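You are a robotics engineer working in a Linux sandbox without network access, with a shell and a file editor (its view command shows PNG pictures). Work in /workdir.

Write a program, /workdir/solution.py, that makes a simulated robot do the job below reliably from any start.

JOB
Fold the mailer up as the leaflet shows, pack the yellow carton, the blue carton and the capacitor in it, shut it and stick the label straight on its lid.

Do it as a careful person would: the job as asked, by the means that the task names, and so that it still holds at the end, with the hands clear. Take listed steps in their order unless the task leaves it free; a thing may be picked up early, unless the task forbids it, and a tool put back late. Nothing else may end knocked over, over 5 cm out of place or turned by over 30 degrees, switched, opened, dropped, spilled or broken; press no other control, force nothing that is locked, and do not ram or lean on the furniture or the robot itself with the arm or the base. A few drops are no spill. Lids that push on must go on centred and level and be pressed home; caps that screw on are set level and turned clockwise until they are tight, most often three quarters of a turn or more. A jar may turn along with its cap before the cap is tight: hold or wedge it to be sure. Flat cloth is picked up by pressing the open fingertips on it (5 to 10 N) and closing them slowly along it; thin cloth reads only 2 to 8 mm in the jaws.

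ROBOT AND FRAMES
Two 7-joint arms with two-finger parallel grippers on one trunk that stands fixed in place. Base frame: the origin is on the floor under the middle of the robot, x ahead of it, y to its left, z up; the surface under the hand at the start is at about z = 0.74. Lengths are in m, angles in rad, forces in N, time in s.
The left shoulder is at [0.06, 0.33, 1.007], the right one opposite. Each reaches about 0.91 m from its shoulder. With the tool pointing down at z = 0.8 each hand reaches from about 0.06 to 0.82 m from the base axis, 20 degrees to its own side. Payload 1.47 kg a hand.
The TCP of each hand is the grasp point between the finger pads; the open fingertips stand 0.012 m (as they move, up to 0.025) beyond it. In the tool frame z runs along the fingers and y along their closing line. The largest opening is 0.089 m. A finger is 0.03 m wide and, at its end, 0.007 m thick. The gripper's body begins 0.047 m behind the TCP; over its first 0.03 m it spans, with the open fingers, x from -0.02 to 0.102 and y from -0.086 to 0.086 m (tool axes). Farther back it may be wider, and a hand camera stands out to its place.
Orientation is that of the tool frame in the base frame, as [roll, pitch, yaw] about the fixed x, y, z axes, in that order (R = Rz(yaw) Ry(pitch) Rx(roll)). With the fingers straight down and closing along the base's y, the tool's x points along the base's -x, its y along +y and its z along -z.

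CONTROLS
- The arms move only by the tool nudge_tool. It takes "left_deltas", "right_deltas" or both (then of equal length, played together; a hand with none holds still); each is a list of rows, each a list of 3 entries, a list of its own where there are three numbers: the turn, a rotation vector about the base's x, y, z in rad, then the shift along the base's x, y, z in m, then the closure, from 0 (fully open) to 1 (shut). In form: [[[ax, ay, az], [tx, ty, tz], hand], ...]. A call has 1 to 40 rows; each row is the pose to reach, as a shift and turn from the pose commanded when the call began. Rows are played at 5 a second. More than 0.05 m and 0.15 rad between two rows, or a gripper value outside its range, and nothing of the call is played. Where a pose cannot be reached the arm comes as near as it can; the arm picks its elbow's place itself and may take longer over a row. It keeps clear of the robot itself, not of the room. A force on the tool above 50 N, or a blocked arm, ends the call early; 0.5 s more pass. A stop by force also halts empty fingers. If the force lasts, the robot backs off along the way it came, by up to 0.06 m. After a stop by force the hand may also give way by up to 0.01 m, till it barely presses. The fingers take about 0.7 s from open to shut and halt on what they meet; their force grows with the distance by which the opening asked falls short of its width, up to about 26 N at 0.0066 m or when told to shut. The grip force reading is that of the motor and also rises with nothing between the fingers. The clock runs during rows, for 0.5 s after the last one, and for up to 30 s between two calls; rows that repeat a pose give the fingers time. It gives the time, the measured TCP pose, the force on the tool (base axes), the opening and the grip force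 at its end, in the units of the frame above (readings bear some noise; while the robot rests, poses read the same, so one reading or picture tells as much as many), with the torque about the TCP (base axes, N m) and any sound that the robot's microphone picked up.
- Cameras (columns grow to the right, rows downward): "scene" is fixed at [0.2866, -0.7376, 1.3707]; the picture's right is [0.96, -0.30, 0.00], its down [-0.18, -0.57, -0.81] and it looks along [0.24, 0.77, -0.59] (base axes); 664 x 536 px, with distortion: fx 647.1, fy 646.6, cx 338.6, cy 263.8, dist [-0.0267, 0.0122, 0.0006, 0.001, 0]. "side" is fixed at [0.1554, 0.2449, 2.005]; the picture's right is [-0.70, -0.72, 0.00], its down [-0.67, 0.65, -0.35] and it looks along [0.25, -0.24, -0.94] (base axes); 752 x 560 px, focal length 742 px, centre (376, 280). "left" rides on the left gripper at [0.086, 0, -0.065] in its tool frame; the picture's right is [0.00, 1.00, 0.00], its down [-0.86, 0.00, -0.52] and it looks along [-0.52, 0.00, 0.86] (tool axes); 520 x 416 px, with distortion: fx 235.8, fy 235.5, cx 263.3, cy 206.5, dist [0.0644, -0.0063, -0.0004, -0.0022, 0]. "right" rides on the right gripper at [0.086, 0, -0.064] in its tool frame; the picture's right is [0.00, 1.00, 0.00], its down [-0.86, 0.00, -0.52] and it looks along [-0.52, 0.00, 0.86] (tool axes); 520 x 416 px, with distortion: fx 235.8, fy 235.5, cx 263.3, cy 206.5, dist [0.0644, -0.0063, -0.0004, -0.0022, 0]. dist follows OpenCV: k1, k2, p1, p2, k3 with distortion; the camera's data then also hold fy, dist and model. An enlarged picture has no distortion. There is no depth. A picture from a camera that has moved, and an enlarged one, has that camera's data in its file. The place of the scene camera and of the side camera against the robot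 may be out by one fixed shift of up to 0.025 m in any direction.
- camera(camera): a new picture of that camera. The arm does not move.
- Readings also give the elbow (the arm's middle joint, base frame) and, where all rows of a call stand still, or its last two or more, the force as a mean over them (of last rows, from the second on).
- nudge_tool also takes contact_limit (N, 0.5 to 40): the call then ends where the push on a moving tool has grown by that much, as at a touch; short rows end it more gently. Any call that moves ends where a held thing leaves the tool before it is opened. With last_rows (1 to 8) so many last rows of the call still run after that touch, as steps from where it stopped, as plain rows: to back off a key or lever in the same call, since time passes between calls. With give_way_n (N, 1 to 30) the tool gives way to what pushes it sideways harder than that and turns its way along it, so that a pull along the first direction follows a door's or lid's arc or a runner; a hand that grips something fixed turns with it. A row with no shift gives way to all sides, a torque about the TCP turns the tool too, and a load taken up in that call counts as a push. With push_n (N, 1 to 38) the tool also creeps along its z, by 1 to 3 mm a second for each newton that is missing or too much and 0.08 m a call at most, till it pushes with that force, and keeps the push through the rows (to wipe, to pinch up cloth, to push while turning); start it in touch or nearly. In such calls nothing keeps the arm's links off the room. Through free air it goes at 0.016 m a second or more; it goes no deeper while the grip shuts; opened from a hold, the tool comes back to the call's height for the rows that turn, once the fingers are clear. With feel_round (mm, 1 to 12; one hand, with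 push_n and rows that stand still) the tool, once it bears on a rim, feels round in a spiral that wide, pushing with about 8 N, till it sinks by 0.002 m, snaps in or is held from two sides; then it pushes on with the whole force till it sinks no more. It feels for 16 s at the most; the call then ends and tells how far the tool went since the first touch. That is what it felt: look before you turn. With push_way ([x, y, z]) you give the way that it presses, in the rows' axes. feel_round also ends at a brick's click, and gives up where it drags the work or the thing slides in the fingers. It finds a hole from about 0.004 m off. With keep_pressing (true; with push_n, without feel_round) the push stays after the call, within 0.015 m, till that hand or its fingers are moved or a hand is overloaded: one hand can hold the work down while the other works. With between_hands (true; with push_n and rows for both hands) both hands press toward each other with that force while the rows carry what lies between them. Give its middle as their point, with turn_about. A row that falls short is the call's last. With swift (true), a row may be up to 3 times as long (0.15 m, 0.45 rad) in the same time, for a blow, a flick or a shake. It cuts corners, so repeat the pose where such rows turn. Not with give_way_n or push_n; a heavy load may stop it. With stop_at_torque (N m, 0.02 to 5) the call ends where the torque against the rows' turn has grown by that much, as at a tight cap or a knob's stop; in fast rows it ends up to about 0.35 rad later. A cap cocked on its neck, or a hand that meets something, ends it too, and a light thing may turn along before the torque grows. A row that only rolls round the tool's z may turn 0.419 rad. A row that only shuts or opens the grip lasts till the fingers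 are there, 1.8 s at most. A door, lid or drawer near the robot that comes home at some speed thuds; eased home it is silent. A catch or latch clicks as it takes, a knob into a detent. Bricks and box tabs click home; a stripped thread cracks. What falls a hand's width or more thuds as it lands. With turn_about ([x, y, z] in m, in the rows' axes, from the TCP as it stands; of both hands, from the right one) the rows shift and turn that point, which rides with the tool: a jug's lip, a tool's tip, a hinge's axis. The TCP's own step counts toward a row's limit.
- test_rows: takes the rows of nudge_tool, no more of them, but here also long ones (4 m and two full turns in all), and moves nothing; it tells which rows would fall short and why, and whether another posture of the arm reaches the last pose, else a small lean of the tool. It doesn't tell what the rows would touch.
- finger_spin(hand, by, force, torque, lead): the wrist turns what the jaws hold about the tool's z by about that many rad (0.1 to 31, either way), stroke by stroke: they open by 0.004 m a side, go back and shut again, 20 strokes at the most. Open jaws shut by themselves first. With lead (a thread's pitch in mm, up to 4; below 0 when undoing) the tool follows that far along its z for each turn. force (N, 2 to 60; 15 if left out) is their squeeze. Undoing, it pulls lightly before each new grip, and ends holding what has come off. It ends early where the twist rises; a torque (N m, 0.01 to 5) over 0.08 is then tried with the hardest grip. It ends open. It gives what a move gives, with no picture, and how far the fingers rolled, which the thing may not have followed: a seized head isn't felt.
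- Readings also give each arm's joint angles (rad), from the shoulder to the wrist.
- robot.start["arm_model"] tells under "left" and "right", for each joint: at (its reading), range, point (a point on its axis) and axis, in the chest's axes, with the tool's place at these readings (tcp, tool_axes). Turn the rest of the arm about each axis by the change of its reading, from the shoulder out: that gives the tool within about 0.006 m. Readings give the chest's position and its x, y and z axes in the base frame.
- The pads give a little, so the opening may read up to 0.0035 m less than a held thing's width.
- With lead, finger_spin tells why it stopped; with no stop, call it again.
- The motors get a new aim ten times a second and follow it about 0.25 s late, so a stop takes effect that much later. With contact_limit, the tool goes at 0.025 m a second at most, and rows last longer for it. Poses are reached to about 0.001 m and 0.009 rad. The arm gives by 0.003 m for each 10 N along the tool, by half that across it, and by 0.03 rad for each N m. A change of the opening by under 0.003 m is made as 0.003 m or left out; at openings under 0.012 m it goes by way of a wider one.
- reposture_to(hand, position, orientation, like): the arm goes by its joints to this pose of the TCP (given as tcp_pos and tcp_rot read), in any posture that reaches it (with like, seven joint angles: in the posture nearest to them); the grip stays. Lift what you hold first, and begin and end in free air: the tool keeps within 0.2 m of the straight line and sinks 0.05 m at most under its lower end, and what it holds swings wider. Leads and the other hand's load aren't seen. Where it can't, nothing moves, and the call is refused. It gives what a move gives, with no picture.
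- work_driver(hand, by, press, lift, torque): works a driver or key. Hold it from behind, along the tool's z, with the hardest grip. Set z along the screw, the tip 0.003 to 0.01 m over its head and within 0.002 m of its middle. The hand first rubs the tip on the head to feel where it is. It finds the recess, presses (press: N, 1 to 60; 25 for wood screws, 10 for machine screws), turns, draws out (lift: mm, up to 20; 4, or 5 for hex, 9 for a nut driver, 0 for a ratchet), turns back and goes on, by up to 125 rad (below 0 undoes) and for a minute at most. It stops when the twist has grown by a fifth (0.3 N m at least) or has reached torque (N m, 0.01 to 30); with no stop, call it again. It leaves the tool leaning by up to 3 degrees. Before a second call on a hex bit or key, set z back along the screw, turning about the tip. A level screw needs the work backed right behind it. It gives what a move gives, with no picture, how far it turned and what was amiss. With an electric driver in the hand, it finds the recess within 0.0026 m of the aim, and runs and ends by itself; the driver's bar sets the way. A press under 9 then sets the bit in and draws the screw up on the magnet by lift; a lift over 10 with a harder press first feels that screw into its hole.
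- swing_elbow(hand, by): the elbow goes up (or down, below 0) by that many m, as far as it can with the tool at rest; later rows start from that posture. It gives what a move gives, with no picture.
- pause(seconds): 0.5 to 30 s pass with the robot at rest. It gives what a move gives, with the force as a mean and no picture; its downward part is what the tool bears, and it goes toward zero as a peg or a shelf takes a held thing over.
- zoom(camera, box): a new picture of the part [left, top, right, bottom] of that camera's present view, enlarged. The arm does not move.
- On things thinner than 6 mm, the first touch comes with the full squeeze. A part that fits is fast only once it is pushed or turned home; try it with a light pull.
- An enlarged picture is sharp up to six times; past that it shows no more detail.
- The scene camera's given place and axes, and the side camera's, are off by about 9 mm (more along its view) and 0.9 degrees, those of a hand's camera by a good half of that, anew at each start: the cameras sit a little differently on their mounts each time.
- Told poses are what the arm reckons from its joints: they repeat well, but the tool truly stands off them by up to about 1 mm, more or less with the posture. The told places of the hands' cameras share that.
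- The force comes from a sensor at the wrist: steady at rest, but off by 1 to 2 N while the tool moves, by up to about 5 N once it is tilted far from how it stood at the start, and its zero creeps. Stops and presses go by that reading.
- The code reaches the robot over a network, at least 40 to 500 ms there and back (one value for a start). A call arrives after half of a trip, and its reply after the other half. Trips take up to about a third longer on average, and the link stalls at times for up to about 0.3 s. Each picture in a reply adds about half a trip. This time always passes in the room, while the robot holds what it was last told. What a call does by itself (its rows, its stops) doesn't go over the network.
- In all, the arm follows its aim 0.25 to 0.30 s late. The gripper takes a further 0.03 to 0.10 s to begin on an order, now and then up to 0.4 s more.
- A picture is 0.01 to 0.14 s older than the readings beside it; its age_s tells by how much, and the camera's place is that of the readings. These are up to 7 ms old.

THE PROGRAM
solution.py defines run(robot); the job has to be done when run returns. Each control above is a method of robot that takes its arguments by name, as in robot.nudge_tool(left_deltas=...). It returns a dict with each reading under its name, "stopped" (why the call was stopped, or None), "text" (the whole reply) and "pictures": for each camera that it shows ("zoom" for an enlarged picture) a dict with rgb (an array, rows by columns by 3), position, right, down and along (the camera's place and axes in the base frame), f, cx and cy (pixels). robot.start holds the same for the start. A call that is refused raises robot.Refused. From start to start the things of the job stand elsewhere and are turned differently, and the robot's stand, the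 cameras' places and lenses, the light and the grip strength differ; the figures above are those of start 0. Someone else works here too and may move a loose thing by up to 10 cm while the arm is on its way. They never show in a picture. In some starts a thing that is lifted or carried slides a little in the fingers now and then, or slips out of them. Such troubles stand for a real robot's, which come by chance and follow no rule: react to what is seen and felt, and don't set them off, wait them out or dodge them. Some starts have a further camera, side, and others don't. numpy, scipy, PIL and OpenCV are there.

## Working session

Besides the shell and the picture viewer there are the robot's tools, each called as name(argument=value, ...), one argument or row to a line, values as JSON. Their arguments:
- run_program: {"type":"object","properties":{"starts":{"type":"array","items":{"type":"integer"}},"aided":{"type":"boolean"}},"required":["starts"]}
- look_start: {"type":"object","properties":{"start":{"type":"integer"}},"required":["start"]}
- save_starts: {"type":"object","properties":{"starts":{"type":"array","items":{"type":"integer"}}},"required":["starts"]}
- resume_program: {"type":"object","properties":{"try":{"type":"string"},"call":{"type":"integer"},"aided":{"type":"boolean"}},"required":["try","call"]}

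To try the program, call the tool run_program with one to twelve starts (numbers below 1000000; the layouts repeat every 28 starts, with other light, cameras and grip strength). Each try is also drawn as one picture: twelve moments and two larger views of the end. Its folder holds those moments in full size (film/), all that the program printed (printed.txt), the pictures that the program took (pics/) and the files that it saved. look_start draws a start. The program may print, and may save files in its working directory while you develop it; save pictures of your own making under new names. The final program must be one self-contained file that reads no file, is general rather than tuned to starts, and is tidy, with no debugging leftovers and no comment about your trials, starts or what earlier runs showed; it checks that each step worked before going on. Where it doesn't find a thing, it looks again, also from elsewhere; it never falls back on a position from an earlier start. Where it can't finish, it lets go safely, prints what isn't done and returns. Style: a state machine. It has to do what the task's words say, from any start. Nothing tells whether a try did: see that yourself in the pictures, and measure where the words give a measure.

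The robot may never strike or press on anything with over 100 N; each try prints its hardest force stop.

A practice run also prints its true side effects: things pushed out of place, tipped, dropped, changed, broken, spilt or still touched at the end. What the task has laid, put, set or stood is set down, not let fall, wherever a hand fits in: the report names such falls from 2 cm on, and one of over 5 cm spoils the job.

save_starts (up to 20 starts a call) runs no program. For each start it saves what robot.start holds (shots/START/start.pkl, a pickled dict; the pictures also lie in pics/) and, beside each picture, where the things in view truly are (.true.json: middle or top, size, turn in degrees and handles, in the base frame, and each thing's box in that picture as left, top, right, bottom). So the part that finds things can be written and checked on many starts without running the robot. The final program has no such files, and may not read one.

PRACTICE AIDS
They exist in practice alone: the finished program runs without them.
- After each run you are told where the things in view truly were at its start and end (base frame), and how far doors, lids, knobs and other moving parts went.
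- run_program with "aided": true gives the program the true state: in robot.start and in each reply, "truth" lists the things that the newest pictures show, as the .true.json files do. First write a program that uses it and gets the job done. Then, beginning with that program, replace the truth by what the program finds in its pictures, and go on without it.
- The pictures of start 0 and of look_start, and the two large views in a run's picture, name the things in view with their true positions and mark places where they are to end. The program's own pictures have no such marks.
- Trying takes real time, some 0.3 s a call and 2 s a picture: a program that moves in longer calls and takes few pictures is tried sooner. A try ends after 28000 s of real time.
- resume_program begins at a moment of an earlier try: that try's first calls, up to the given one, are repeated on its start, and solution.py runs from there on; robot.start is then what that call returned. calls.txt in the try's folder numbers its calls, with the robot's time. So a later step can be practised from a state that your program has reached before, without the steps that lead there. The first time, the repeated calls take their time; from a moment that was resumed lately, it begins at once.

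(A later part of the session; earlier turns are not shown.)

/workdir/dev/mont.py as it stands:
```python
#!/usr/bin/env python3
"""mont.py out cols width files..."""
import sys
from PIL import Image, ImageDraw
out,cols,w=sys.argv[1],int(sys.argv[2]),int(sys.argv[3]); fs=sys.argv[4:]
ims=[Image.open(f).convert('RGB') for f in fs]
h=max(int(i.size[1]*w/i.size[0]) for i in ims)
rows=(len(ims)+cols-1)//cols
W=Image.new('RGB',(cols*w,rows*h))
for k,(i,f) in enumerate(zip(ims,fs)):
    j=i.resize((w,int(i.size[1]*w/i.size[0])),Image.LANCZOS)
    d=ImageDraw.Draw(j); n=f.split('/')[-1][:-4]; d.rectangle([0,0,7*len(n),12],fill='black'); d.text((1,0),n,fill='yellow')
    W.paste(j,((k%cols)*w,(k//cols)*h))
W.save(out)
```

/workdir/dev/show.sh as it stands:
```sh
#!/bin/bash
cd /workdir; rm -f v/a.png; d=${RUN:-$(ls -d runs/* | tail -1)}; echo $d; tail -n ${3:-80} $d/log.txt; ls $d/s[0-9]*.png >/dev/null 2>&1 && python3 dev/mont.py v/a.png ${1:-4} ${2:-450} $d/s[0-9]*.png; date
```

View /workdir/v/leaf2.png

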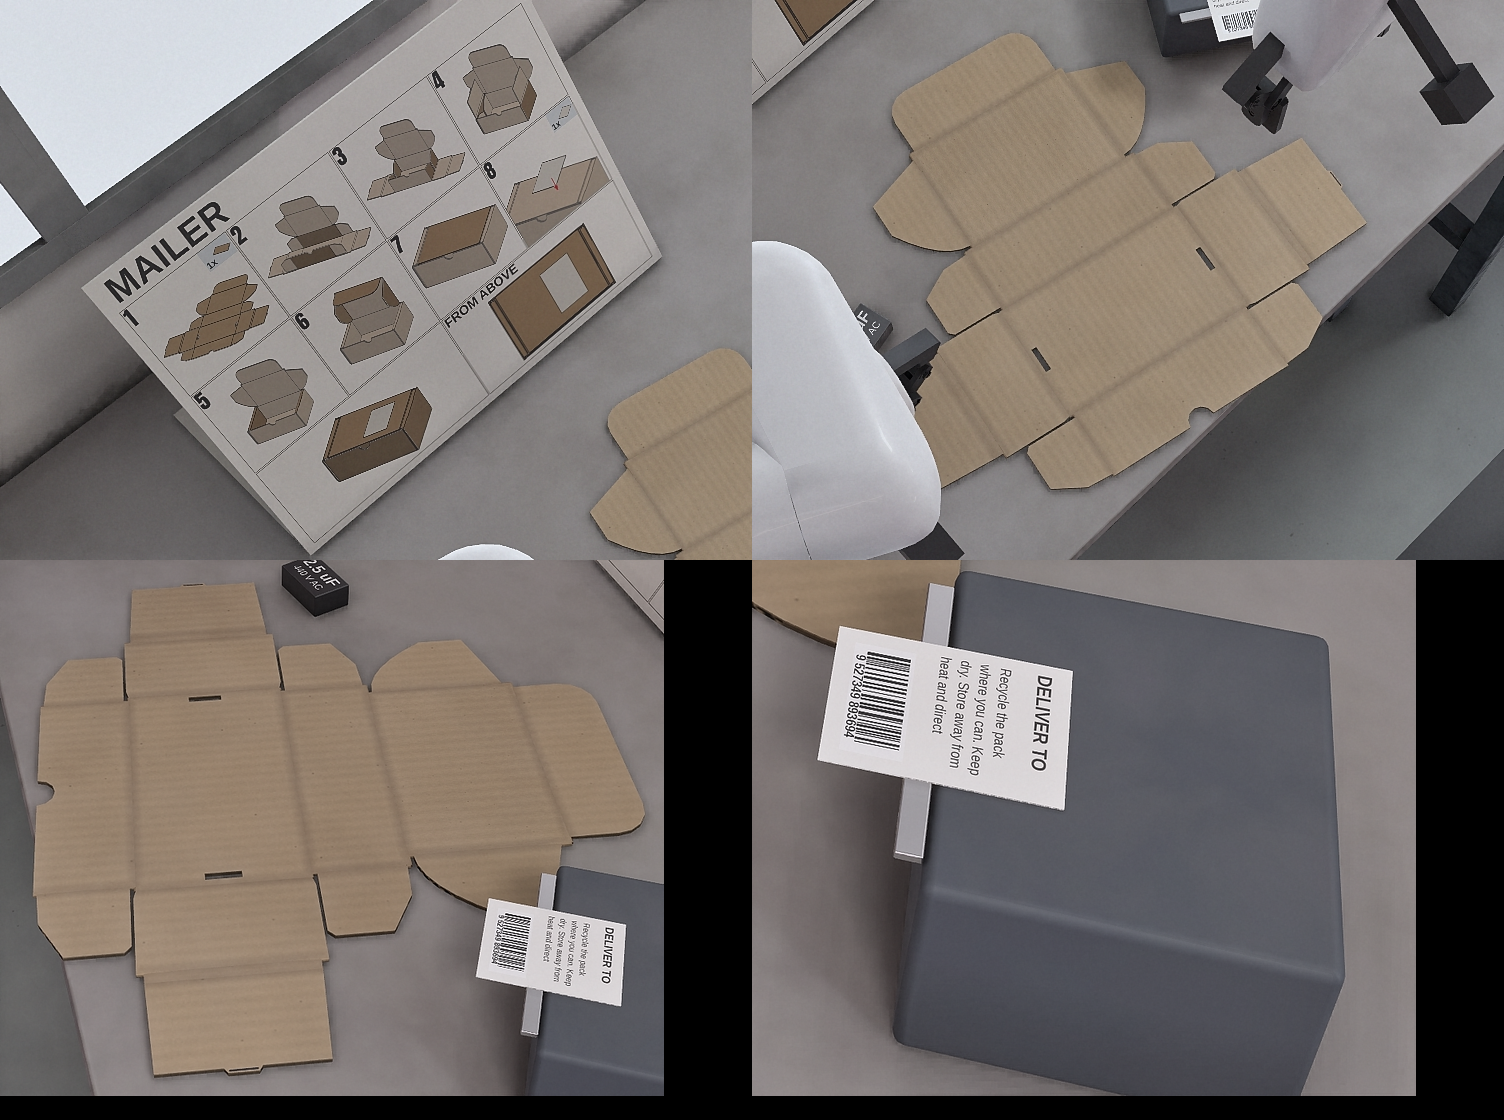

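View /workdir/v/a.png

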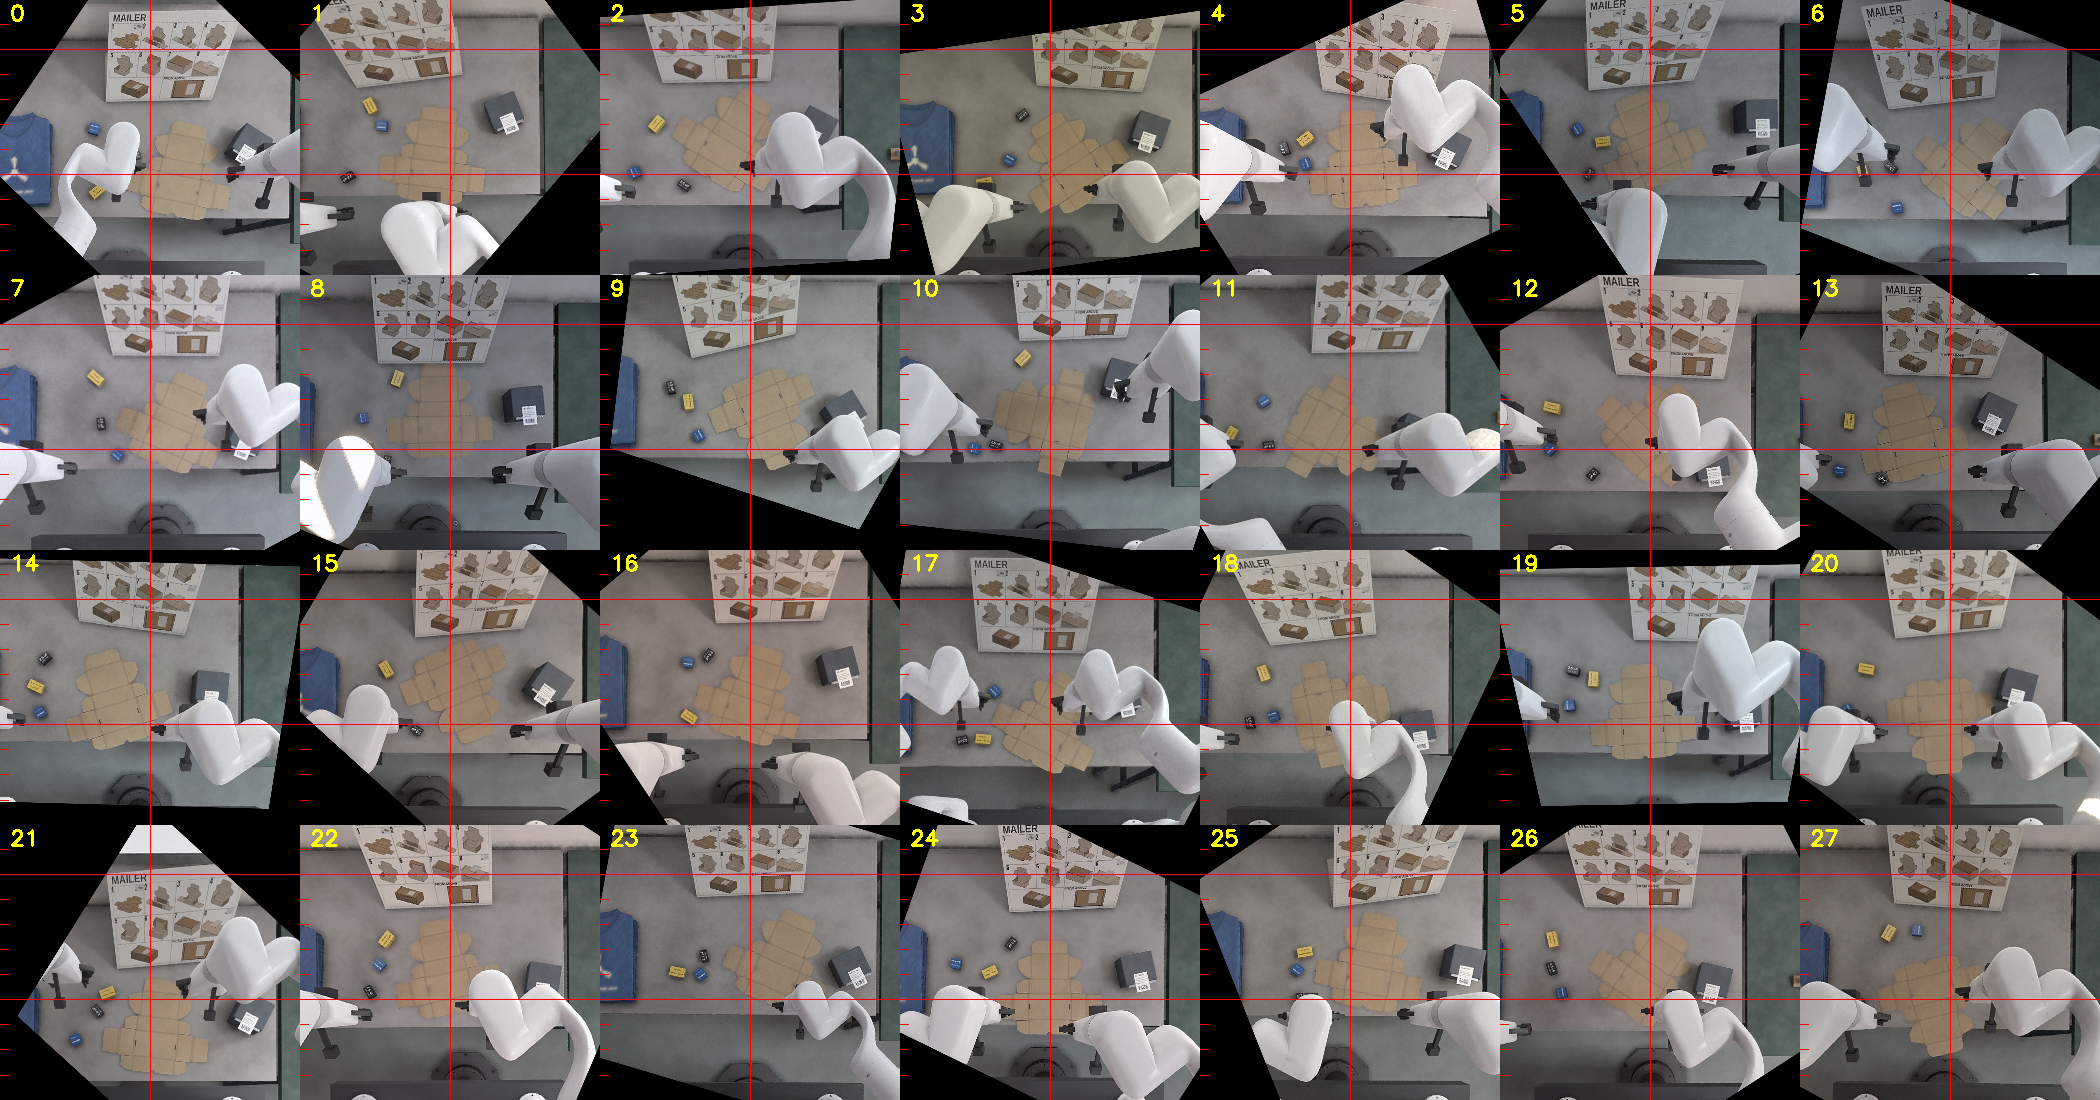

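```bash
cd /workdir && for r in 009 012 013 015; do echo == $r; cut -c1-170 runs/${r}_start24/log.txt | head -34; done
```

```text
== 009
 t 24.3 l [-30.4, -0.7, 29.7] [0.4, -0.6, -0.4] r [150.2, -60.0, 60.3] [0.1, 0.1, -0.0]  
touch t 26.2 l [-30.5, -0.4, 8.6] [-0.0, -0.5, 0.4] r [150.2, -60.1, 60.2] [-0.2, 0.1, -0.3] stopped in row 1 (left hand): the force on the tool changed by as much as was
press t 27.7 l [-30.3, 0.4, 8.2] [-2.0, -3.3, 12.6] r [150.2, -60.3, 60.3] [-0.1, 0.1, -0.2]  
 t 30.0 l [-30.3, 0.5, 8.2] [-1.8, -3.1, 12.6] r [172.1, -0.4, 26.7] [-0.1, 0.3, 0.0]  
touch table t 32.2 l [-30.3, 0.1, 8.4] [-0.7, -1.5, 2.9] r [172.8, 19.4, 7.1] [0.1, 0.1, 0.8] stopped in row 1 (right hand): the force on the tool changed by as much as w
 t 33.5 l [-30.2, 0.1, 8.4] [-0.6, -1.1, 2.5] r [172.3, 19.5, 7.2] [0.2, 0.2, 0.3]  
   TRUTH a M[ 3. 14.  1.] y-87 t0
   TRUTH a M[ 3. 14.  1.] y-87 t0
edge t 35.8 l [-30.3, 0.2, 8.6] [-0.1, -0.7, 0.9] r [169.9, 19.7, 7.2] [-0.3, -0.1, -0.1] stopped in row 1 (right hand): the force on the tool changed by as much as was a
 t 37.3 l [-30.3, 0.4, 8.7] [0.4, -0.7, 0.2] r [168.2, 19.3, 7.1] [-0.1, 0.1, 0.0]  
 t 39.0 l [-30.3, 0.5, 8.6] [0.3, -0.4, 0.0] r [168.5, 19.2, 9.4] [-0.2, 0.0, 0.0]  
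   TRUTH l0 M[-3. 14.  1.] y-87 t0
 t 41.2 l [-30.3, 0.5, 8.6] [0.4, -0.4, 0.0] r [167.5, 19.4, 13.9] [0.0, 0.1, -0.0]  
   TRUTH l1 M[-3. 14.  1.] y-87 t0
 t 43.6 l [-30.3, 0.5, 8.6] [0.4, -0.5, 0.1] r [165.2, 19.8, 21.9] [-0.1, -0.0, -0.0]  
   TRUTH l2 M[-3. 14.  1.] y-87 t0
 t 46.2 l [-30.3, 0.5, 8.6] [0.4, -0.4, 0.0] r [162.7, 19.5, 31.7] [0.0, -0.1, 0.0]  
   TRUTH l3 M[-3. 14.  1.] y-87 t0
 t 49.2 l [-30.3, 0.4, 8.7] [0.4, -0.6, 0.1] r [156.8, 20.1, 46.5] [-0.1, 0.0, 0.0]  
   TRUTH l4 M[-3. 14.  1.] y-87 t0
== 012
 t 12.9 l [-50.1, 56.9, 9.9] [-2.1, -5.1, 20.3] r [35.1, -67.8, 5.7] [-0.4, 0.1, 0.1]  
edge t 14.6 l [-49.9, 57.2, 10.1] [-1.8, -4.4, 19.9] r [35.4, -64.6, 5.1] [0.0, -2.8, 0.9]  
time: 14.6
left_tcp_pos: [0.5163, 0.0556, 0.7652]
left_tcp_rot: [-3.138, 0.52, 1.569]
left_force: [-4.1, 1.7, 19.8]
left_mean force: [-4.43, 1.78, 19.91]
left_still pressing with: 20
left_torque: [0.18, 0.42, 0.05]
left_finger_gap: 0.0739
left_grip_force: 8.4
left_joint angles: [0.243, 0.478, 0.202,
 t 16.1 l [-49.9, 57.4, 10.1] [-1.7, -4.2, 19.8] r [35.5, -64.6, 5.1] [1.0, -5.0, 2.0]  
up t 18.9 l [-49.8, 57.8, 10.2] [-1.4, -3.9, 20.1] r [35.8, -53.9, 26.3] [-0.2, -0.1, 0.2]  
   TRUTH up M[1. 1. 1.] y-89 t0
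== 013
   TRUTH a M[1. 1. 1.] y-89 t0
 t 18.0 l [-49.9, 57.6, 10.1] [-1.6, -3.9, 19.7] r [36.2, -64.2, 6.3] [0.8, -3.7, -0.1]  
   TRUTH 0 M[1. 1. 1.] y-89 t0
   TRUTH a M[1. 1. 1.] y-89 t0
 t 20.0 l [-49.9, 57.7, 10.1] [-1.6, -3.8, 19.6] r [36.1, -64.3, 7.3] [0.5, -3.2, -0.5]  
   TRUTH 1 M[1. 1. 1.] y-89 t0; front wall=2
 t 21.6 l [-49.8, 58.4, 10.1] [-1.6, -4.0, 19.5] r [36.2, -63.6, 8.8] [1.2, -4.4, -0.7]  
   TRUTH 2 M[1. 1. 1.] y-89 t0; front wall=3
 t 23.1 l [-49.8, 58.7, 10.1] [-1.4, -3.8, 19.3] r [36.5, -62.8, 10.3] [1.3, -3.8, -0.5]  
   TRUTH 3 M[1. 2. 1.] y-89 t0; front wall=4
   TRUTH a M[1. 2. 1.] y-89 t0; front wall=4
 t 24.9 l [-49.7, 58.9, 10.1] [-1.3, -3.6, 19.2] r [36.5, -62.2, 11.9] [1.3, -4.6, -1.2]  
   TRUTH 4 M[1. 2. 1.] y-89 t0; front wall=6
 t 26.4 l [-49.6, 59.2, 10.1] [-1.2, -3.5, 19.1] r [36.9, -61.7, 12.9] [1.2, -4.5, -1.3]  
   TRUTH 5 M[1. 3. 1.] y-89 t0; front wall=7
 t 28.0 l [-49.5, 59.1, 10.2] [-0.9, -3.0, 18.8] r [37.0, -61.3, 14.0] [1.0, -4.3, -1.5]  
   TRUTH 6 M[2. 3. 1.] y-89 t0; front wall=8
   TRUTH a M[2. 3. 1.] y-89 t0; front wall=8
 t 29.8 l [-49.3, 59.3, 10.1] [-0.7, -2.5, 19.0] r [37.2, -60.1, 15.7] [1.0, -4.6, -1.4]  
   TRUTH 7 M[2. 4. 1.] y-89 t0; front wall=9
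== 015
   TRUTH a M[0. 0. 1.] y-89 t0; front wall=9
pad edge [33.4215, -108.6292, 9.6995]
 t 32.9 l [-50.1, 56.0, 10.0] [-0.8, -2.6, 19.7] r [32.0, -61.5, 31.5] [-0.2, 0.3, 0.6]  
   TRUTH 25 M[0. 0. 1.] y-88 t0
 t 35.4 l [-50.1, 55.9, 10.0] [-0.7, -2.8, 19.8] r [31.8, -61.0, 43.1] [-0.5, 0.2, 0.6]  
   TRUTH 40 M[0. 0. 1.] y-88 t0
```

```bash
cd /workdir && for r in 016 018; do echo == $r; cut -c1-150 runs/${r}_start24/log.txt | head -70; done; ls runs/018_start24
```

```text
== 016
   TRUTH a M[ 1. -0.  1.] y-90 t0
 t 14.5 l [-50.0, 57.0, 10.0] [-1.9, -4.5, 19.9] r [34.2, -101.0, 33.8] [-0.6, 0.0, 0.3]  
 t 16.2 l [-50.0, 56.9, 9.9] [-2.0, -4.8, 20.2] r [35.0, -67.1, 14.6] [-0.6, 0.5, 0.5]  
a5 t 18.4 l [-50.0, 57.0, 10.0] [-1.9, -4.6, 20.1] r [35.0, -66.1, 32.2] [1.0, -1.5, -2.2]  
   TRUTH a5 M[ 1. -0.  2.] y-90 t0; front wall=12
a15 t 20.1 l [-49.9, 57.2, 10.2] [-2.0, -5.1, 20.8] r [35.1, -64.7, 39.8] [1.1, -1.8, -2.8]  
   TRUTH a15 M[1. 1. 2.] y-89 t1; front wall=17; back wall=1
a-12 t 22.4 l [-49.6, 58.0, 10.3] [-1.6, -4.0, 19.7] r [34.8, -64.3, 18.7] [-0.6, 0.3, 0.5]  
   TRUTH a-12 M[1. 1. 1.] y-89 t0; front wall=4
a25 t 25.1 l [-49.2, 57.3, 10.6] [-1.2, -4.6, 20.4] r [35.1, -62.2, 47.6] [0.4, -1.5, -2.9]  
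   TRUTH a25 M[2. 2. 3.] y-89 t2; front wall=22; back wall=2
a-12 t 27.8 l [-49.3, 57.9, 10.3] [-1.0, -3.6, 19.0] r [35.1, -64.5, 18.4] [-0.5, 0.4, 0.4]  
   TRUTH a-12 M[2. 2. 1.] y-89 t0; front wall=8
a35 t 30.7 l [-48.8, 57.3, 10.8] [-0.6, -4.7, 20.6] r [35.5, -57.6, 55.6] [-0.2, -1.5, -2.9]  
   TRUTH a35 M[2. 3. 4.] y-88 t2; front wall=28; back wall=2
a-12 t 33.6 l [-48.4, 58.4, 10.0] [-0.5, -3.2, 18.6] r [35.5, -64.7, 18.8] [-0.5, 0.2, 0.4]  
   TRUTH a-12 M[2. 3. 1.] y-88 t0; front wall=11
a45 t 36.9 l [-48.2, 58.3, 10.6] [-0.4, -4.1, 20.0] r [34.8, -52.6, 62.0] [0.5, -1.4, -2.8]  
   TRUTH a45 M[2. 4. 3.] y-88 t2; front wall=36; back wall=2
 t 39.4 l [-48.2, 58.8, 10.0] [-0.5, -4.0, 20.3] r [34.8, -62.2, 36.5] [-0.5, 0.2, 0.5]  
   TRUTH back10 M[2. 4. 1.] y-88 t0; front wall=16
a45 t 41.4 l [-48.4, 59.0, 10.4] [-0.0, -3.2, 20.4] r [35.4, -51.0, 59.3] [0.2, -1.4, -2.5]  
   TRUTH a45 M[3. 4. 2.] y-88 t1; front wall=38; back wall=1
a60 t 43.1 l [-48.4, 59.1, 10.2] [0.1, -2.8, 19.8] r [34.9, -39.7, 64.1] [0.3, -2.7, -1.5]  
   TRUTH a60 M[3. 5. 2.] y-88 t0; front wall=52
a75 t 44.8 l [-48.3, 59.3, 10.2] [0.3, -2.6, 19.5] r [35.1, -25.3, 61.5] [0.1, -3.2, -1.5]  
   TRUTH a75 M[3. 5. 2.] y-88 t0; front wall=65
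a90 t 46.5 l [-48.1, 59.4, 10.2] [0.5, -2.5, 19.3] r [35.0, -11.3, 56.4] [-0.3, -3.3, -1.4]  
   TRUTH a90 M[3. 6. 1.] y-87 t0; front wall=79
   TRUTH a M[3. 6. 1.] y-87 t0; front wall=79
b80 t 48.3 l [-48.1, 59.4, 10.2] [0.5, -2.4, 19.3] r [34.7, -18.3, 55.4] [-0.1, -1.5, -1.0]  
   TRUTH b80 M[3. 6. 1.] y-87 t0; front wall=71
b70 t 50.0 l [-48.0, 59.3, 10.2] [0.4, -2.4, 19.3] r [34.7, -28.3, 60.9] [-0.4, -1.4, 0.4]  
   TRUTH b70 M[3. 6. 1.] y-87 t0; front wall=61
b60 t 51.8 l [-48.0, 59.2, 10.2] [0.5, -2.4, 19.2] r [34.7, -39.1, 64.2] [-0.6, -0.7, 0.2]  
   TRUTH b60 M[3. 6. 1.] y-87 t0; front wall=52
b50 t 53.3 l [-48.0, 59.2, 10.2] [0.5, -2.5, 19.3] r [35.1, -47.4, 63.2] [-0.6, -0.5, 0.5]  
   TRUTH b50 M[3. 6. 1.] y-87 t0; front wall=44
b30 t 55.0 l [-48.0, 59.2, 10.2] [0.4, -2.6, 19.3] r [34.9, -57.5, 50.4] [-0.6, 0.0, 0.5]  
   TRUTH b30 M[3. 6. 1.] y-87 t0; front wall=40
   TRUTH later M[3. 6. 1.] y-88 t0; front wall=40
   TRUTH a M[3. 6. 1.] y-88 t0; front wall=40
a60 t 68.0 l [-48.0, 59.2, 10.2] [0.4, -2.6, 19.3] r [35.1, -38.9, 63.9] [-0.5, -0.7, -0.2]  
   TRUTH a60 M[3. 6. 1.] y-88 t0; front wall=52
a90 t 70.1 l [-47.9, 59.3, 10.2] [0.6, -2.5, 19.2] r [35.0, -11.2, 55.7] [-0.6, -2.8, -1.6]  
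   TRUTH a90 M[3. 6. 2.] y-87 t0; front wall=78
a105 t 71.8 l [-47.9, 59.3, 10.2] [0.6, -2.2, 19.0] r [34.5, 0.6, 55.5] [-0.2, -3.5, 1.7]  
   TRUTH a105 M[3. 6. 1.] y-87 t0; front wall=93
a120 t 73.5 l [-47.9, 59.3, 10.2] [0.6, -2.2, 19.0] r [34.1, 11.7, 51.7] [-0.8, -3.0, 2.8]  
   TRUTH a120 M[3. 6. 1.] y-87 t0; front wall=108
b90 t 75.5 l [-47.9, 59.4, 10.2] [0.6, -2.2, 19.0] r [35.1, -10.3, 56.2] [-0.0, -1.2, -0.5]  
   TRUTH b90 M[3. 6. 1.] y-87 t0; front wall=79
b50 t 77.5 l [-47.9, 59.3, 10.2] [0.6, -2.3, 19.0] r [35.1, -45.2, 59.6] [-0.6, 0.1, 0.6]  
   TRUTH b50 M[3. 6. 1.] y-87 t0; front wall=55
   TRUTH e M[3. 6. 1.] y-87 t0; front wall=55
   TRUTH e M[3. 6. 1.] y-87 t0; front wall=55
== 018
   TRUTH a M[0. 0. 1.] y-87 t0; front wall=55
 t 81.5 l [-47.9, 55.6, 9.8] [0.9, -2.3, 19.1] r [34.5, -110.3, 34.5] [0.1, 0.1, -0.2]  
 t 83.6 l [-47.9, 55.7, 9.9] [0.6, -2.5, 19.3] r [34.8, -30.7, 37.0] [0.4, -3.0, 0.4]  
   TRUTH in c0 M[0. 0. 1.] y-87 t0; front wall=129
 t 86.1 l [-47.9, 55.6, 9.8] [0.6, -2.3, 19.1] r [34.9, -94.7, 34.9] [-0.2, 0.0, -0.0]  
   TRUTH out c0 M[0. 0. 1.] y-87 t0; front wall=64
 t 88.0 l [-47.9, 55.6, 9.8] [0.5, -2.4, 19.2] r [34.5, -30.6, 37.0] [-0.1, -3.0, 0.4]  
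   TRUTH in c1 M[0. 0. 1.] y-87 t0; front wall=129
 t 90.6 l [-47.9, 55.6, 9.8] [0.7, -2.3, 19.0] r [34.9, -95.0, 34.9] [-0.1, 0.0, -0.0]  
   TRUTH out c1 M[0. 0. 1.] y-87 t0; front wall=68
 t 92.5 l [-47.9, 55.6, 9.8] [0.6, -2.4, 19.3] r [34.8, -30.9, 36.6] [0.3, -2.6, 0.8]  
   TRUTH in c2 M[0. 0. 1.] y-87 t0; front wall=129
 t 95.0 l [-47.9, 55.7, 9.8] [0.7, -2.3, 19.0] r [35.1, -94.9, 35.3] [-0.1, -0.1, 0.1]  
   TRUTH out c2 M[0. 0. 1.] y-87 t0; front wall=70
 t 96.9 l [-47.9, 55.6, 9.8] [0.7, -2.4, 19.1] r [34.4, -30.8, 36.8] [0.4, -2.6, 0.6]  
   TRUTH in 10s M[0. 0. 1.] y-87 t0; front wall=129
waited t 107.6 l [-47.8, 55.7, 9.8] [0.8, -2.2, 18.9] r [34.6, -30.5, 37.2] [-0.8, -1.9, 0.7]  
 t 110.1 l [-47.8, 55.7, 9.8] [0.7, -2.1, 18.9] r [34.9, -94.9, 34.4] [-0.3, -0.1, 0.0]  
   TRUTH out 10s M[0. 0. 1.] y-87 t0; front wall=76
 t 112.0 l [-47.8, 55.7, 9.8] [0.4, -2.2, 19.1] r [34.7, -30.2, 37.0] [0.0, -1.9, 0.3]  
   TRUTH in 30s M[0. 0. 1.] y-87 t0; front wall=129
waited t 142.7 l [-47.8, 55.7, 9.8] [0.6, -2.1, 18.8] r [34.8, -30.2, 37.4] [-0.2, -1.2, 1.1]  
 t 145.2 l [-47.8, 55.8, 9.7] [0.6, -2.0, 18.7] r [34.7, -95.1, 35.2] [-0.1, 0.1, 0.0]  
   TRUTH out 30s M[0. 1. 1.] y-87 t0; front wall=76
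 t 154.8 l [-47.7, 55.8, 9.6] [-0.4, -2.5, 19.4] r [35.0, -94.8, 35.4] [0.0, 0.2, 0.2]  
   TRUTH 8 cycles M[0. 1. 1.] y-87 t0; front wall=76
calls.txt
film
film.png
log.txt
pics
printed.txt
s01_a.png
solution.py
```

```bash
cd /workdir && cat > dev/motion.py <<'EOF'
import numpy as np
from scipy.spatial.transform import Rotation

# Lengths are in mm and angles in degrees; metres and radians appear only at the robot's interface.
HANDS = ('left', 'right')
TABLE_Z = 740.0
FULL_GAP = 89.0
UP = np.array([0.0, 0.0, 1.0])


def sin(a):
    return np.sin(np.radians(a))


def cos(a):
    return np.cos(np.radians(a))


def wrap(a):
    return (a + 180.0) % 360.0 - 180.0


def unit(v):
    v = np.asarray(v, float)
    return v / np.linalg.norm(v)


def turn(vector):
    """Rotation matrix of a rotation vector in degrees."""
    return Rotation.from_rotvec(np.radians(np.asarray(vector, float))).as_matrix()


def yaw_matrix(a):
    return np.array([[cos(a), -sin(a), 0.0], [sin(a), cos(a), 0.0], [0.0, 0.0, 1.0]])


def tip_reach(gap):
    """How far the fingertips stand beyond the TCP at this opening."""
    return np.sqrt(55.0 ** 2 - (gap / 2 - 9.0) ** 2) - 29.9


class Pose:
    """A hand's pose: where its working point is, how it is turned and how far it is open.

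    spin is the bearing of the hand's camera and is not wrapped, so that it also tells which way
    round the wrist has to roll. lean is the tilt of the hand's body, as a horizontal vector.
    point is the working point in tool axes, from the middle between the fingertips.
    """

    def __init__(self, at, spin, lean=(0, 0), gap=0.0, point=(0, 0, 0)):
        self.at = np.array(at, float)
        self.spin = float(spin)
        self.lean = np.array(lean, float)
        self.gap = float(gap)
        self.point = np.array(point, float)

    @property
    def axes(self):
        return turn([-self.lean[1], self.lean[0], 0]) @ yaw_matrix(self.spin) @ np.diag([1.0, -1.0, -1.0])

    @property
    def tcp(self):
        return self.at - self.axes @ (self.point + UP * tip_reach(self.gap))

    def but(self, **changes):
        return Pose(**{**vars(self), **changes})

    def moved(self, shift):
        return self.but(at=self.at + shift)

    def about(self, point):
        """The same pose, described by another working point."""
        return self.but(at=self.at + self.axes @ (np.asarray(point) - self.point), point=point)

    def toward(self, other, share):
        return Pose(**{k: v + (getattr(other, k) - v) * share for k, v in vars(self).items()})


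class Frame:
    """A frame that lies on the table."""

    def __init__(self, x, y, yaw, z=TABLE_Z):
        self.origin = np.array([x, y, z], float)
        self.yaw = float(yaw)
        self.axes = yaw_matrix(yaw)

    def world(self, p):
        return self.origin + np.asarray(p, float) @ self.axes.T

    def local(self, p):
        return (np.asarray(p, float) - self.origin) @ self.axes

    def pose(self, at, spin, lean=(0, 0), gap=0.0, point=(0, 0, 0)):
        return Pose(self.world(at), spin + self.yaw, self.axes[:2, :2] @ lean, gap, point)


class Arms:
    """Moves the two hands through lists of poses and keeps the latest readings."""

    def __init__(self, robot):
        self.robot = robot
        self.reply = robot.start
        self.aim = {}
        for hand in HANDS:
            self.aim[hand] = self.measured(hand)

    def gap(self, hand):
        return 1000 * self.reply[hand + '_finger_gap']

    def force(self, hand):
        return np.array(self.reply.get(hand + '_mean force', self.reply[hand + '_force']))

    def measured(self, hand):
        axes = Rotation.from_euler('xyz', self.reply[hand + '_tcp_rot']).as_matrix()
        tcp = 1000 * np.array(self.reply[hand + '_tcp_pos'])
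        back = -axes[:, 2]
        lean = back[:2] / max(np.hypot(*back[:2]), 1e-9) * np.degrees(np.arccos(np.clip(back[2], -1, 1)))
        level = turn([lean[1], -lean[0], 0]) @ axes
        spin = np.degrees(np.arctan2(level[1, 0], level[0, 0]))
        if hand in self.aim:
            near = self.aim[hand].spin
        else:
            side = 1 if hand == 'left' else -1
            heading = np.degrees(np.arctan2(tcp[1] - 330 * side, tcp[0] - 60))
            near = heading + side * np.degrees(self.reply[hand + '_joint angles'][6])
        gap = np.clip(self.gap(hand), 0, FULL_GAP)
        return Pose(tcp + axes[:, 2] * tip_reach(gap), near + wrap(spin - near), lean, gap)

    def resync(self, hand):
        """Take the measured pose as the commanded one, keeping the opening that was asked for."""
        old, now = self.aim[hand], self.measured(hand)
        tip = now.tcp + now.axes[:, 2] * tip_reach(old.gap)
        self.aim[hand] = now.but(at=tip, gap=old.gap).about(old.point)

    def rows(self, paths, step, swing):
        here = {hand: self.aim[hand] for hand in paths}
        rows = {hand: [] for hand in paths}
        for k in range(max(map(len, paths.values()))):
            goal = {hand: path[min(k, len(path) - 1)] for hand, path in paths.items()}
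            count = 1
            for hand, b in goal.items():
                a = here[hand] = here[hand].about(b.point)
                angle = abs(b.spin - a.spin) + np.linalg.norm(b.lean - a.lean)
                way = np.linalg.norm(b.at - a.at) + np.radians(angle) * np.linalg.norm(b.tcp - b.at)
                only_rolls = np.linalg.norm(b.tcp - a.tcp) + np.linalg.norm(b.lean - a.lean) < 1e-3
                count = max(count, abs(b.spin - a.spin) / 23 if only_rolls else max(way / step, angle / swing))
            count = int(np.ceil(count - 1e-6))
            for hand, b in goal.items():
                rows[hand] += [here[hand].toward(b, (i + 1) / count) for i in range(count)]
            here = goal
        return rows

    def deltas(self, hand, poses):
        start = self.aim[hand]
        return [[Rotation.from_matrix(p.axes @ start.axes.T).as_rotvec().tolist(),
                 ((p.tcp - start.tcp) / 1000).tolist(), float(np.clip(1 - p.gap / FULL_GAP, 0, 1))] for p in poses]

    def move(self, paths, step=36.0, swing=8.0, dwell=0, **options):
        """Play a pose or a list of poses for each hand named. Gives the reason of a stop, or None."""
        paths = {hand: path if isinstance(path, list) else [path] for hand, path in paths.items()}
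        rows = {hand: r + r[-1:] * dwell for hand, r in self.rows(paths, step, swing).items()}
        for k in range(0, max(map(len, rows.values())), 40):
            part = {hand: r[k:k + 40] for hand, r in rows.items()}
            self.reply = self.robot.nudge_tool(**{h + '_deltas': self.deltas(h, r) for h, r in part.items()}, **options)
            for hand, r in part.items():
                self.aim[hand] = r[-1]
                if self.reply['stopped']:
                    self.resync(hand)
            if self.reply['stopped']:
                break
        return self.reply['stopped']

    def press(self, hand, force, dwell=5):
        """Press straight down and keep pressing until this hand is moved."""
        return self.move({hand: self.aim[hand]}, dwell=dwell, push_n=force, push_way=[0, 0, -1], keep_pressing=True)

    def lift_off(self, hand, height=30.0):
        self.move({hand: self.aim[hand].moved(UP * height)}, dwell=1)
        self.resync(hand)

    def wait(self, seconds):
        self.reply = self.robot.pause(seconds=seconds)
EOF
cat > dev/dbg.py <<'EOF'

# ---------------- debugging aids
from PIL import Image
import pickle
LOG=open('log.txt','w')
def log(*a):
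    print(*[np.round(x,1).tolist() if isinstance(x,np.ndarray) else (round(float(x),2) if isinstance(x,(float,np.floating)) else x) for x in a],file=LOG,flush=True)
SHORT={'front wall':'F','back wall':'B','lid':'lid','tuck flap':'tuck','front ear':'fe','back ear':'be','outer wall':'out','wall top':'top','inner wall':'in','lid wing':'wing'}
class Dbg:
    def __init__(s,arms,F=None): s.a=arms; s.F=F; s.n=0; s.cams={}; s.T={}; s.take(arms.reply)
    def take(s,z):
        for t in z.get('truth',[]): s.T[t['name']]=t
    def true_frame(s):
        s.take(s.a.reply); m=s.T['mailer']; return Frame(1000*m['centre'][0],1000*m['centre'][1],m['yaw'])
    def truth(s,z=None):
        z=z or s.a.reply; s.take(z); o=[]
        for t in z.get('truth',[]):
            if 'now' in t:
                n=t['name'][7:]; p=''
                if n.startswith('left '): p,n='L',n[5:]
                if n.startswith('right '): p,n='R',n[6:]
                if abs(t['now'])>0.5: o.append('%s%s=%.0f'%(p,SHORT.get(n,n),t['now']))
            elif t['name']=='mailer': o.append('M%s y%.0f t%.0f'%(s.F.local(1000*np.array(t['centre'])).round(0).astype(int).tolist(),wrap(t['yaw']-s.F.yaw),t['tilt']))
        return ' '.join(o)
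    def st(s,tag=''):
        a=s.a; r=a.reply
        o=[x for h in HANDS for x in (h[0],s.F.local(a.measured(h).about(a.aim[h].point).at),a.force(h)@s.F.axes)]
        log(tag,'t',r['time'],*o,'|',s.truth(),(r.get('stopped') or '')[:90],*[l[:160] for l in r['text'].split('\n') if 'sound' in l or 'click' in l or 'short' in l])
    def snap(s,tag='',cam='scene',at=(0,0,40),r=200):
        R=s.a.robot
        if cam in HANDS: z=R.camera(camera=cam)
        else:
            if cam not in s.cams: s.cams[cam]=R.camera(camera=cam)['pictures'][cam]
            c=s.cams[cam]
            d=s.F.world(at)/1000-c['position']; zz=d@c['along']
            u,v=c['cx']+c['f']*(d@c['right'])/zz, c['cy']+c['f']*(d@c['down'])/zz; w=c['f']*r/1000/zz; H,W=c['rgb'].shape[:2]
            z=R.zoom(camera=cam,box=[max(0,u-w),max(0,v-w*H/W),min(W,u+w),min(H,v+w*H/W)])
        s.n+=1
        Image.fromarray(list(z['pictures'].values())[0]['rgb']).save('s%02d_%s.png'%(s.n,tag))
        if 'truth' in z: log('   snap',tag,s.truth(z))
        return z
def begin(robot,F=None):
    a=Arms(robot); d=Dbg(a,F)
    if F is None:
        if 'mailer' not in d.T: d.take(robot.camera(camera='scene'))
        d.F=d.true_frame()
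    def go(tag=None,left=None,right=None,**kw):
        r=a.move({h:p for h,p in (('left',left),('right',right)) if p is not None},**kw)
        if tag is not None or r: d.st(tag or '')
        return r
    return a,d,go
EOF
cat > dev/mk.sh <<'EOF'
#!/bin/bash
cd /workdir; cat dev/motion.py dev/dbg.py - > solution.py
EOF
dev/mk.sh <<'EOF'
def run(robot):
    a,d,go=begin(robot); F=d.F; P=F.pose
    log(F.origin,F.yaw,[a.aim[h].spin for h in HANDS])
    go('up',left=P((-150,0,250),-90),right=P((200,0,250),270))
    # drag back by 60 mm
    go(left=[P((0,0,60),-90,gap=80),P((0,0,5),-90,gap=80)])
    a.press('left',10); d.st('press')
    go('drag',left=a.aim['left'].moved([70,0,0]),step=10,dwell=2)
    a.lift_off('left'); d.snap('drag')
    F=d.F=d.true_frame(); P=F.pose; log(F.origin,F.yaw)
    go('over',left=[P((-15,20,40),-90,(-20,0)),P((-15,20,6),-90,(-20,0),point=(0,0,0))])
    a.press('left',30); d.st('hold')
    d.snap('hold')
    # friction of the fingertip on the table and on the card
    for name,u,v,z in (('table',170,-90,0),('card',60,20,3)):
        go('free',right=[P((u,v,60),270,(20,0)),P((u,v,z+8),270,(20,0))],dwell=3)
        go(name,right=P((u,v,z-1),270,(20,0)),dwell=3,step=5)
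        for k in (1,2,3): go('slide',right=P((u,v-5*k,z-1),270,(20,0)),step=2)
        go(right=P((u,v-15,60),270,(20,0)))
    d.snap('end')
EOF
```

```text
(no output)
```

run_program(
  starts=[24],
  aided=true,
)

```text
start 24: the program ran to its end; ended at 34 s after 23 calls; force stops 0; side effects: sp box is still touched; picture: runs/019_start24/film.png
truly, at the start (base frame, m): mailer middle [0.459, -0.003, 0.741], turned -90.0 degrees; yellow carton middle [0.593, 0.233, 0.749], turned 115.0 degrees; mailer inside top [0.463, -0.003, 0.743], turned -90.0 degrees; blue carton middle [0.627, 0.369, 0.748], turned -101.0 degrees; capacitor middle [0.706, 0.151, 0.749], turned 141.0 degrees; label middle [0.548, -0.341, 0.816], turned -77.0 degrees; mailer left inner wall middle [0.457, 0.177, 0.741], turned to -0.0 degrees (shut 90.0, open 0.0); mailer left wall top middle [0.458, 0.145, 0.741], turned to -0.0 degrees (shut 90.0, open 0.0); mailer left outer wall middle [0.458, 0.112, 0.741], turned to -0.0 degrees (shut 90.0, open 0.0); mailer right front ear middle [0.38, -0.109, 0.741], turned to -0.0 degrees (shut 90.0, open 0.0); mailer left front ear middle [0.378, 0.101, 0.741], turned to -0.0 degrees (shut 90.0, open 0.0); mailer right outer wall middle [0.459, -0.119, 0.741], turned to -0.0 degrees (shut 90.0, open 0.0); mailer front wall middle [0.378, -0.004, 0.741], turned to -0.0 degrees (shut 90.0, open 0.0); mailer right wall top middle [0.459, -0.152, 0.741], turned to -0.0 degrees (shut 90.0, open 0.0); mailer left back ear middle [0.537, 0.102, 0.741], turned to 0.0 degrees (shut 90.0, open 0.0); mailer right inner wall middle [0.46, -0.184, 0.741], turned to -0.0 degrees (shut 90.0, open 0.0)
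truly, at the end (base frame, m): mailer middle [0.476, -0.006, 0.741], turned -90.0 degrees; yellow carton middle [0.593, 0.233, 0.749], turned 115.0 degrees; mailer inside top [0.48, -0.006, 0.743], turned -90.0 degrees; blue carton middle [0.627, 0.369, 0.748], turned -101.0 degrees; capacitor middle [0.706, 0.151, 0.749], turned 141.0 degrees; label middle [0.548, -0.341, 0.816], turned -77.0 degrees; mailer back wall middle [0.557, -0.006, 0.741], turned to 0.0 degrees (shut 90.0, open 0.0); mailer right outer wall middle [0.476, -0.121, 0.742], turned to 0.0 degrees (shut 90.0, open 0.0); mailer left outer wall middle [0.476, 0.11, 0.742], turned to 0.1 degrees (shut 90.0, open 0.0); mailer left back ear middle [0.555, 0.099, 0.742], turned to 0.0 degrees (shut 90.0, open 0.0); mailer front wall middle [0.395, -0.006, 0.742], turned to 0.0 degrees (shut 90.0, open 0.0); mailer right wall top middle [0.477, -0.154, 0.742], turned to -0.0 degrees (shut 90.0, open 0.0); mailer right back ear middle [0.556, -0.11, 0.742], turned to 0.3 degrees (shut 90.0, open 0.0); mailer right front ear middle [0.397, -0.111, 0.742], turned to 0.0 degrees (shut 90.0, open 0.0); mailer left wall top middle [0.475, 0.143, 0.742], turned to -0.0 degrees (shut 90.0, open 0.0); mailer left front ear middle [0.396, 0.099, 0.742], turned to 0.4 degrees (shut 90.0, open 0.0)
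truly, parts that move: mailer left inner wall turns from 90 (shut) to 0 (open) degrees: -0 at the start, -0 to -0 on the way, -0 at the end; mailer left wall top turns from 90 (shut) to 0 (open) degrees: -0 at the start, -0 to -0 on the way, -0 at the end; mailer left outer wall turns from 90 (shut) to 0 (open) degrees: -0 at the start, -0 to 0.1 on the way, 0.1 at the end; mailer right front ear turns from 90 (shut) to 0 (open) degrees: -0 at the start, -0 to -0 on the way, 0 at the end; mailer left front ear turns from 90 (shut) to 0 (open) degrees: -0 at the start, -0 to 0.4 on the way, 0.4 at the end; mailer right outer wall turns from 90 (shut) to 0 (open) degrees: -0 at the start, -0 to 0.1 on the way, 0 at the end; mailer front wall turns from 90 (shut) to 0 (open) degrees: -0 at the start, -0 to -0 on the way, 0 at the end; mailer right wall top turns from 90 (shut) to 0 (open) degrees: -0 at the start, -0 to -0 on the way, -0 at the end
```

```bash
cd /workdir && dev/show.sh 3 600; cat $(ls -d runs/* | tail -1)/calls.txt | cut -c1-100
```

```text
runs/019_start24
[459.0, -3.0, 740.0] -90.0 [-180.09128628548325, 179.9087476710785]
up t 2.4 l [-149.8, -0.3, 249.9] [-0.0, -0.2, -0.1] r [199.1, -0.1, 250.5] [-0.1, 0.1, 0.2] | M[0, 0, 1] y0 t0 
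press t 6.8 l [0.8, 0.0, 3.2] [-2.0, -3.1, 8.9] r [199.2, -0.3, 250.6] [-0.0, -0.0, 0.0] | M[0, 0, 1] y0 t0 
drag t 8.2 l [3.2, 12.6, 3.5] [-0.1, -0.6, 1.6] r [199.4, -0.0, 250.4] [0.2, 0.2, -0.2] | M[1, 14, 1] y0 t0 stopped in row 3 (left hand): the held thing left the tool; the commanded pose is now the 
   snap drag M[1, 14, 2] y0 t0
[473.0, -4.0, 740.0] -90.0
over t 11.6 l [-13.1, 20.4, 6.8] [1.3, -0.9, 0.1] r [198.1, -14.1, 250.4] [-0.1, 0.2, -0.1] | M[0, 0, 2] y0 t0 
hold t 13.5 l [-13.1, 22.6, 3.2] [-4.7, -8.0, 22.9] r [198.3, -14.6, 250.9] [-0.3, 0.1, -0.0] | M[1, 2, 1] y0 t0 
   snap hold M[1, 2, 1] y0 t0
free t 17.7 l [-12.9, 22.9, 3.2] [-6.2, -10.0, 30.5] r [169.5, -89.9, 8.1] [0.0, 0.5, -0.2] | M[1, 2, 1] y0 t0 
table t 19.4 l [-12.8, 23.0, 3.3] [-5.9, -9.3, 30.0] r [170.6, -89.7, 1.7] [2.2, -3.0, 9.9] | M[2, 3, 1] y0 t0 
slide t 20.6 l [-12.7, 23.1, 3.3] [-5.7, -9.4, 30.1] r [170.4, -90.1, 1.8] [-0.1, 3.7, 6.2] | M[2, 3, 1] y0 t0 
slide t 22.0 l [-12.7, 23.1, 3.3] [-5.8, -9.3, 30.2] r [170.3, -95.2, 1.5] [-0.7, 3.6, 6.3] | M[2, 3, 1] y0 t0 
slide t 23.3 l [-12.7, 23.1, 3.5] [-5.8, -9.1, 30.0] r [170.2, -100.0, 1.7] [0.1, 3.7, 6.9] | M[2, 3, 1] y0 t0 
free t 27.1 l [-12.6, 23.4, 3.5] [-4.4, -7.4, 29.3] r [59.8, 19.8, 10.8] [-0.1, 0.5, -0.2] | M[2, 3, 1] y0 t0 
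card t 28.8 l [-12.6, 23.5, 3.5] [-4.3, -7.3, 29.2] r [59.5, 20.5, 4.3] [0.0, -0.2, 4.1] | M[2, 3, 1] y0 t0 
slide t 30.1 l [-12.5, 23.5, 3.5] [-4.4, -7.5, 29.4] r [60.0, 18.0, 4.6] [0.1, 2.4, 4.0] | M[2, 3, 1] y0 t0 
slide t 31.5 l [-12.5, 23.5, 3.5] [-4.2, -7.2, 29.0] r [60.1, 12.7, 4.6] [0.2, 2.7, 4.1] | M[2, 3, 1] y0 t0 
slide t 32.8 l [-12.5, 23.6, 3.5] [-4.3, -7.1, 29.2] r [59.7, 7.8, 4.6] [0.5, 2.7, 4.3] | M[2, 3, 1] y0 t0 
   snap end M[2, 3, 1] y0 t0
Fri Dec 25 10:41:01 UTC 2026
1 2.4 s nudge_tool
2 5.0 s nudge_tool
3 6.8 s nudge_tool
4 8.2 s nudge_tool
5 9.3 s nudge_tool
6 9.5 s camera
7 9.8 s zoom
8 11.6 s nudge_tool
9 13.5 s nudge_tool
10 13.7 s zoom
11 17.7 s nudge_tool
12 19.4 s nudge_tool
13 20.6 s nudge_tool
14 22.0 s nudge_tool
15 23.3 s nudge_tool
16 24.4 s nudge_tool
17 27.1 s nudge_tool
18 28.8 s nudge_tool
19 30.1 s nudge_tool
20 31.5 s nudge_tool
21 32.8 s nudge_tool
22 33.9 s nudge_tool
23 34.0 s zoom
```

```bash
cd /workdir
dev/mk.sh <<'EOF'
def hold(a,d,h,pose,n=30):
    a.move({h:[pose.moved(UP*40),pose.moved(UP*1.5)]})
    sh=np.array([60,330 if h=='left' else -330,0])-pose.at*[1,1,0]
    a.move({h:a.aim[h].moved(unit(sh)*0.25*n)},step=1.0,dwell=8,push_n=n,push_way=[0,0,-1],keep_pressing=True); d.st('hold')
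def run(robot):
    a,d,go=begin(robot); F=d.F; P=F.pose
    go('up',left=P((-150,0,250),-90),right=P((200,0,250),270))
    go(left=[P((0,0,60),-90,gap=80),P((0,0,4),-90,gap=80)])
    a.press('left',8); d.st('press')
    go('drag',left=a.aim['left'].moved([70,0,0]),step=10,dwell=2,push_n=8,push_way=[0,0,-1])
    a.lift_off('left'); d.snap('drag')
    F=d.F=d.true_frame(); P=F.pose; log(F.origin,F.yaw)
    hold(a,d,'left',P((-15,20,3),-90,(-20,0)))
    d.snap('hold')
    F=d.F=d.true_frame(); P=F.pose; log(F.origin,F.yaw)
    T=lambda v,z: P((30,v,z),270,(15,0),point=(-15,6.5,0))
    log(T(0,0).axes@[0,1,0]@F.axes)
    go('free',right=[T(-116,60),T(-116,6)],dwell=3)
    go('down',right=T(-116,-0.5),dwell=2)
    go('edge',right=T(-104,0),step=3,dwell=2)
    for al in (5,10,15,20,25,30):
        go('a%d'%al,right=T(-51.6-59*cos(al)+6.5,59*sin(al)),step=3,dwell=2)
        if al in(10,30): d.snap('a%d'%al,at=(30,-100,20),r=80)
    go('off',right=[T(-125,25),T(-125,40)],dwell=2)
    d.snap('end')
EOF
```

```text
(no output)
```

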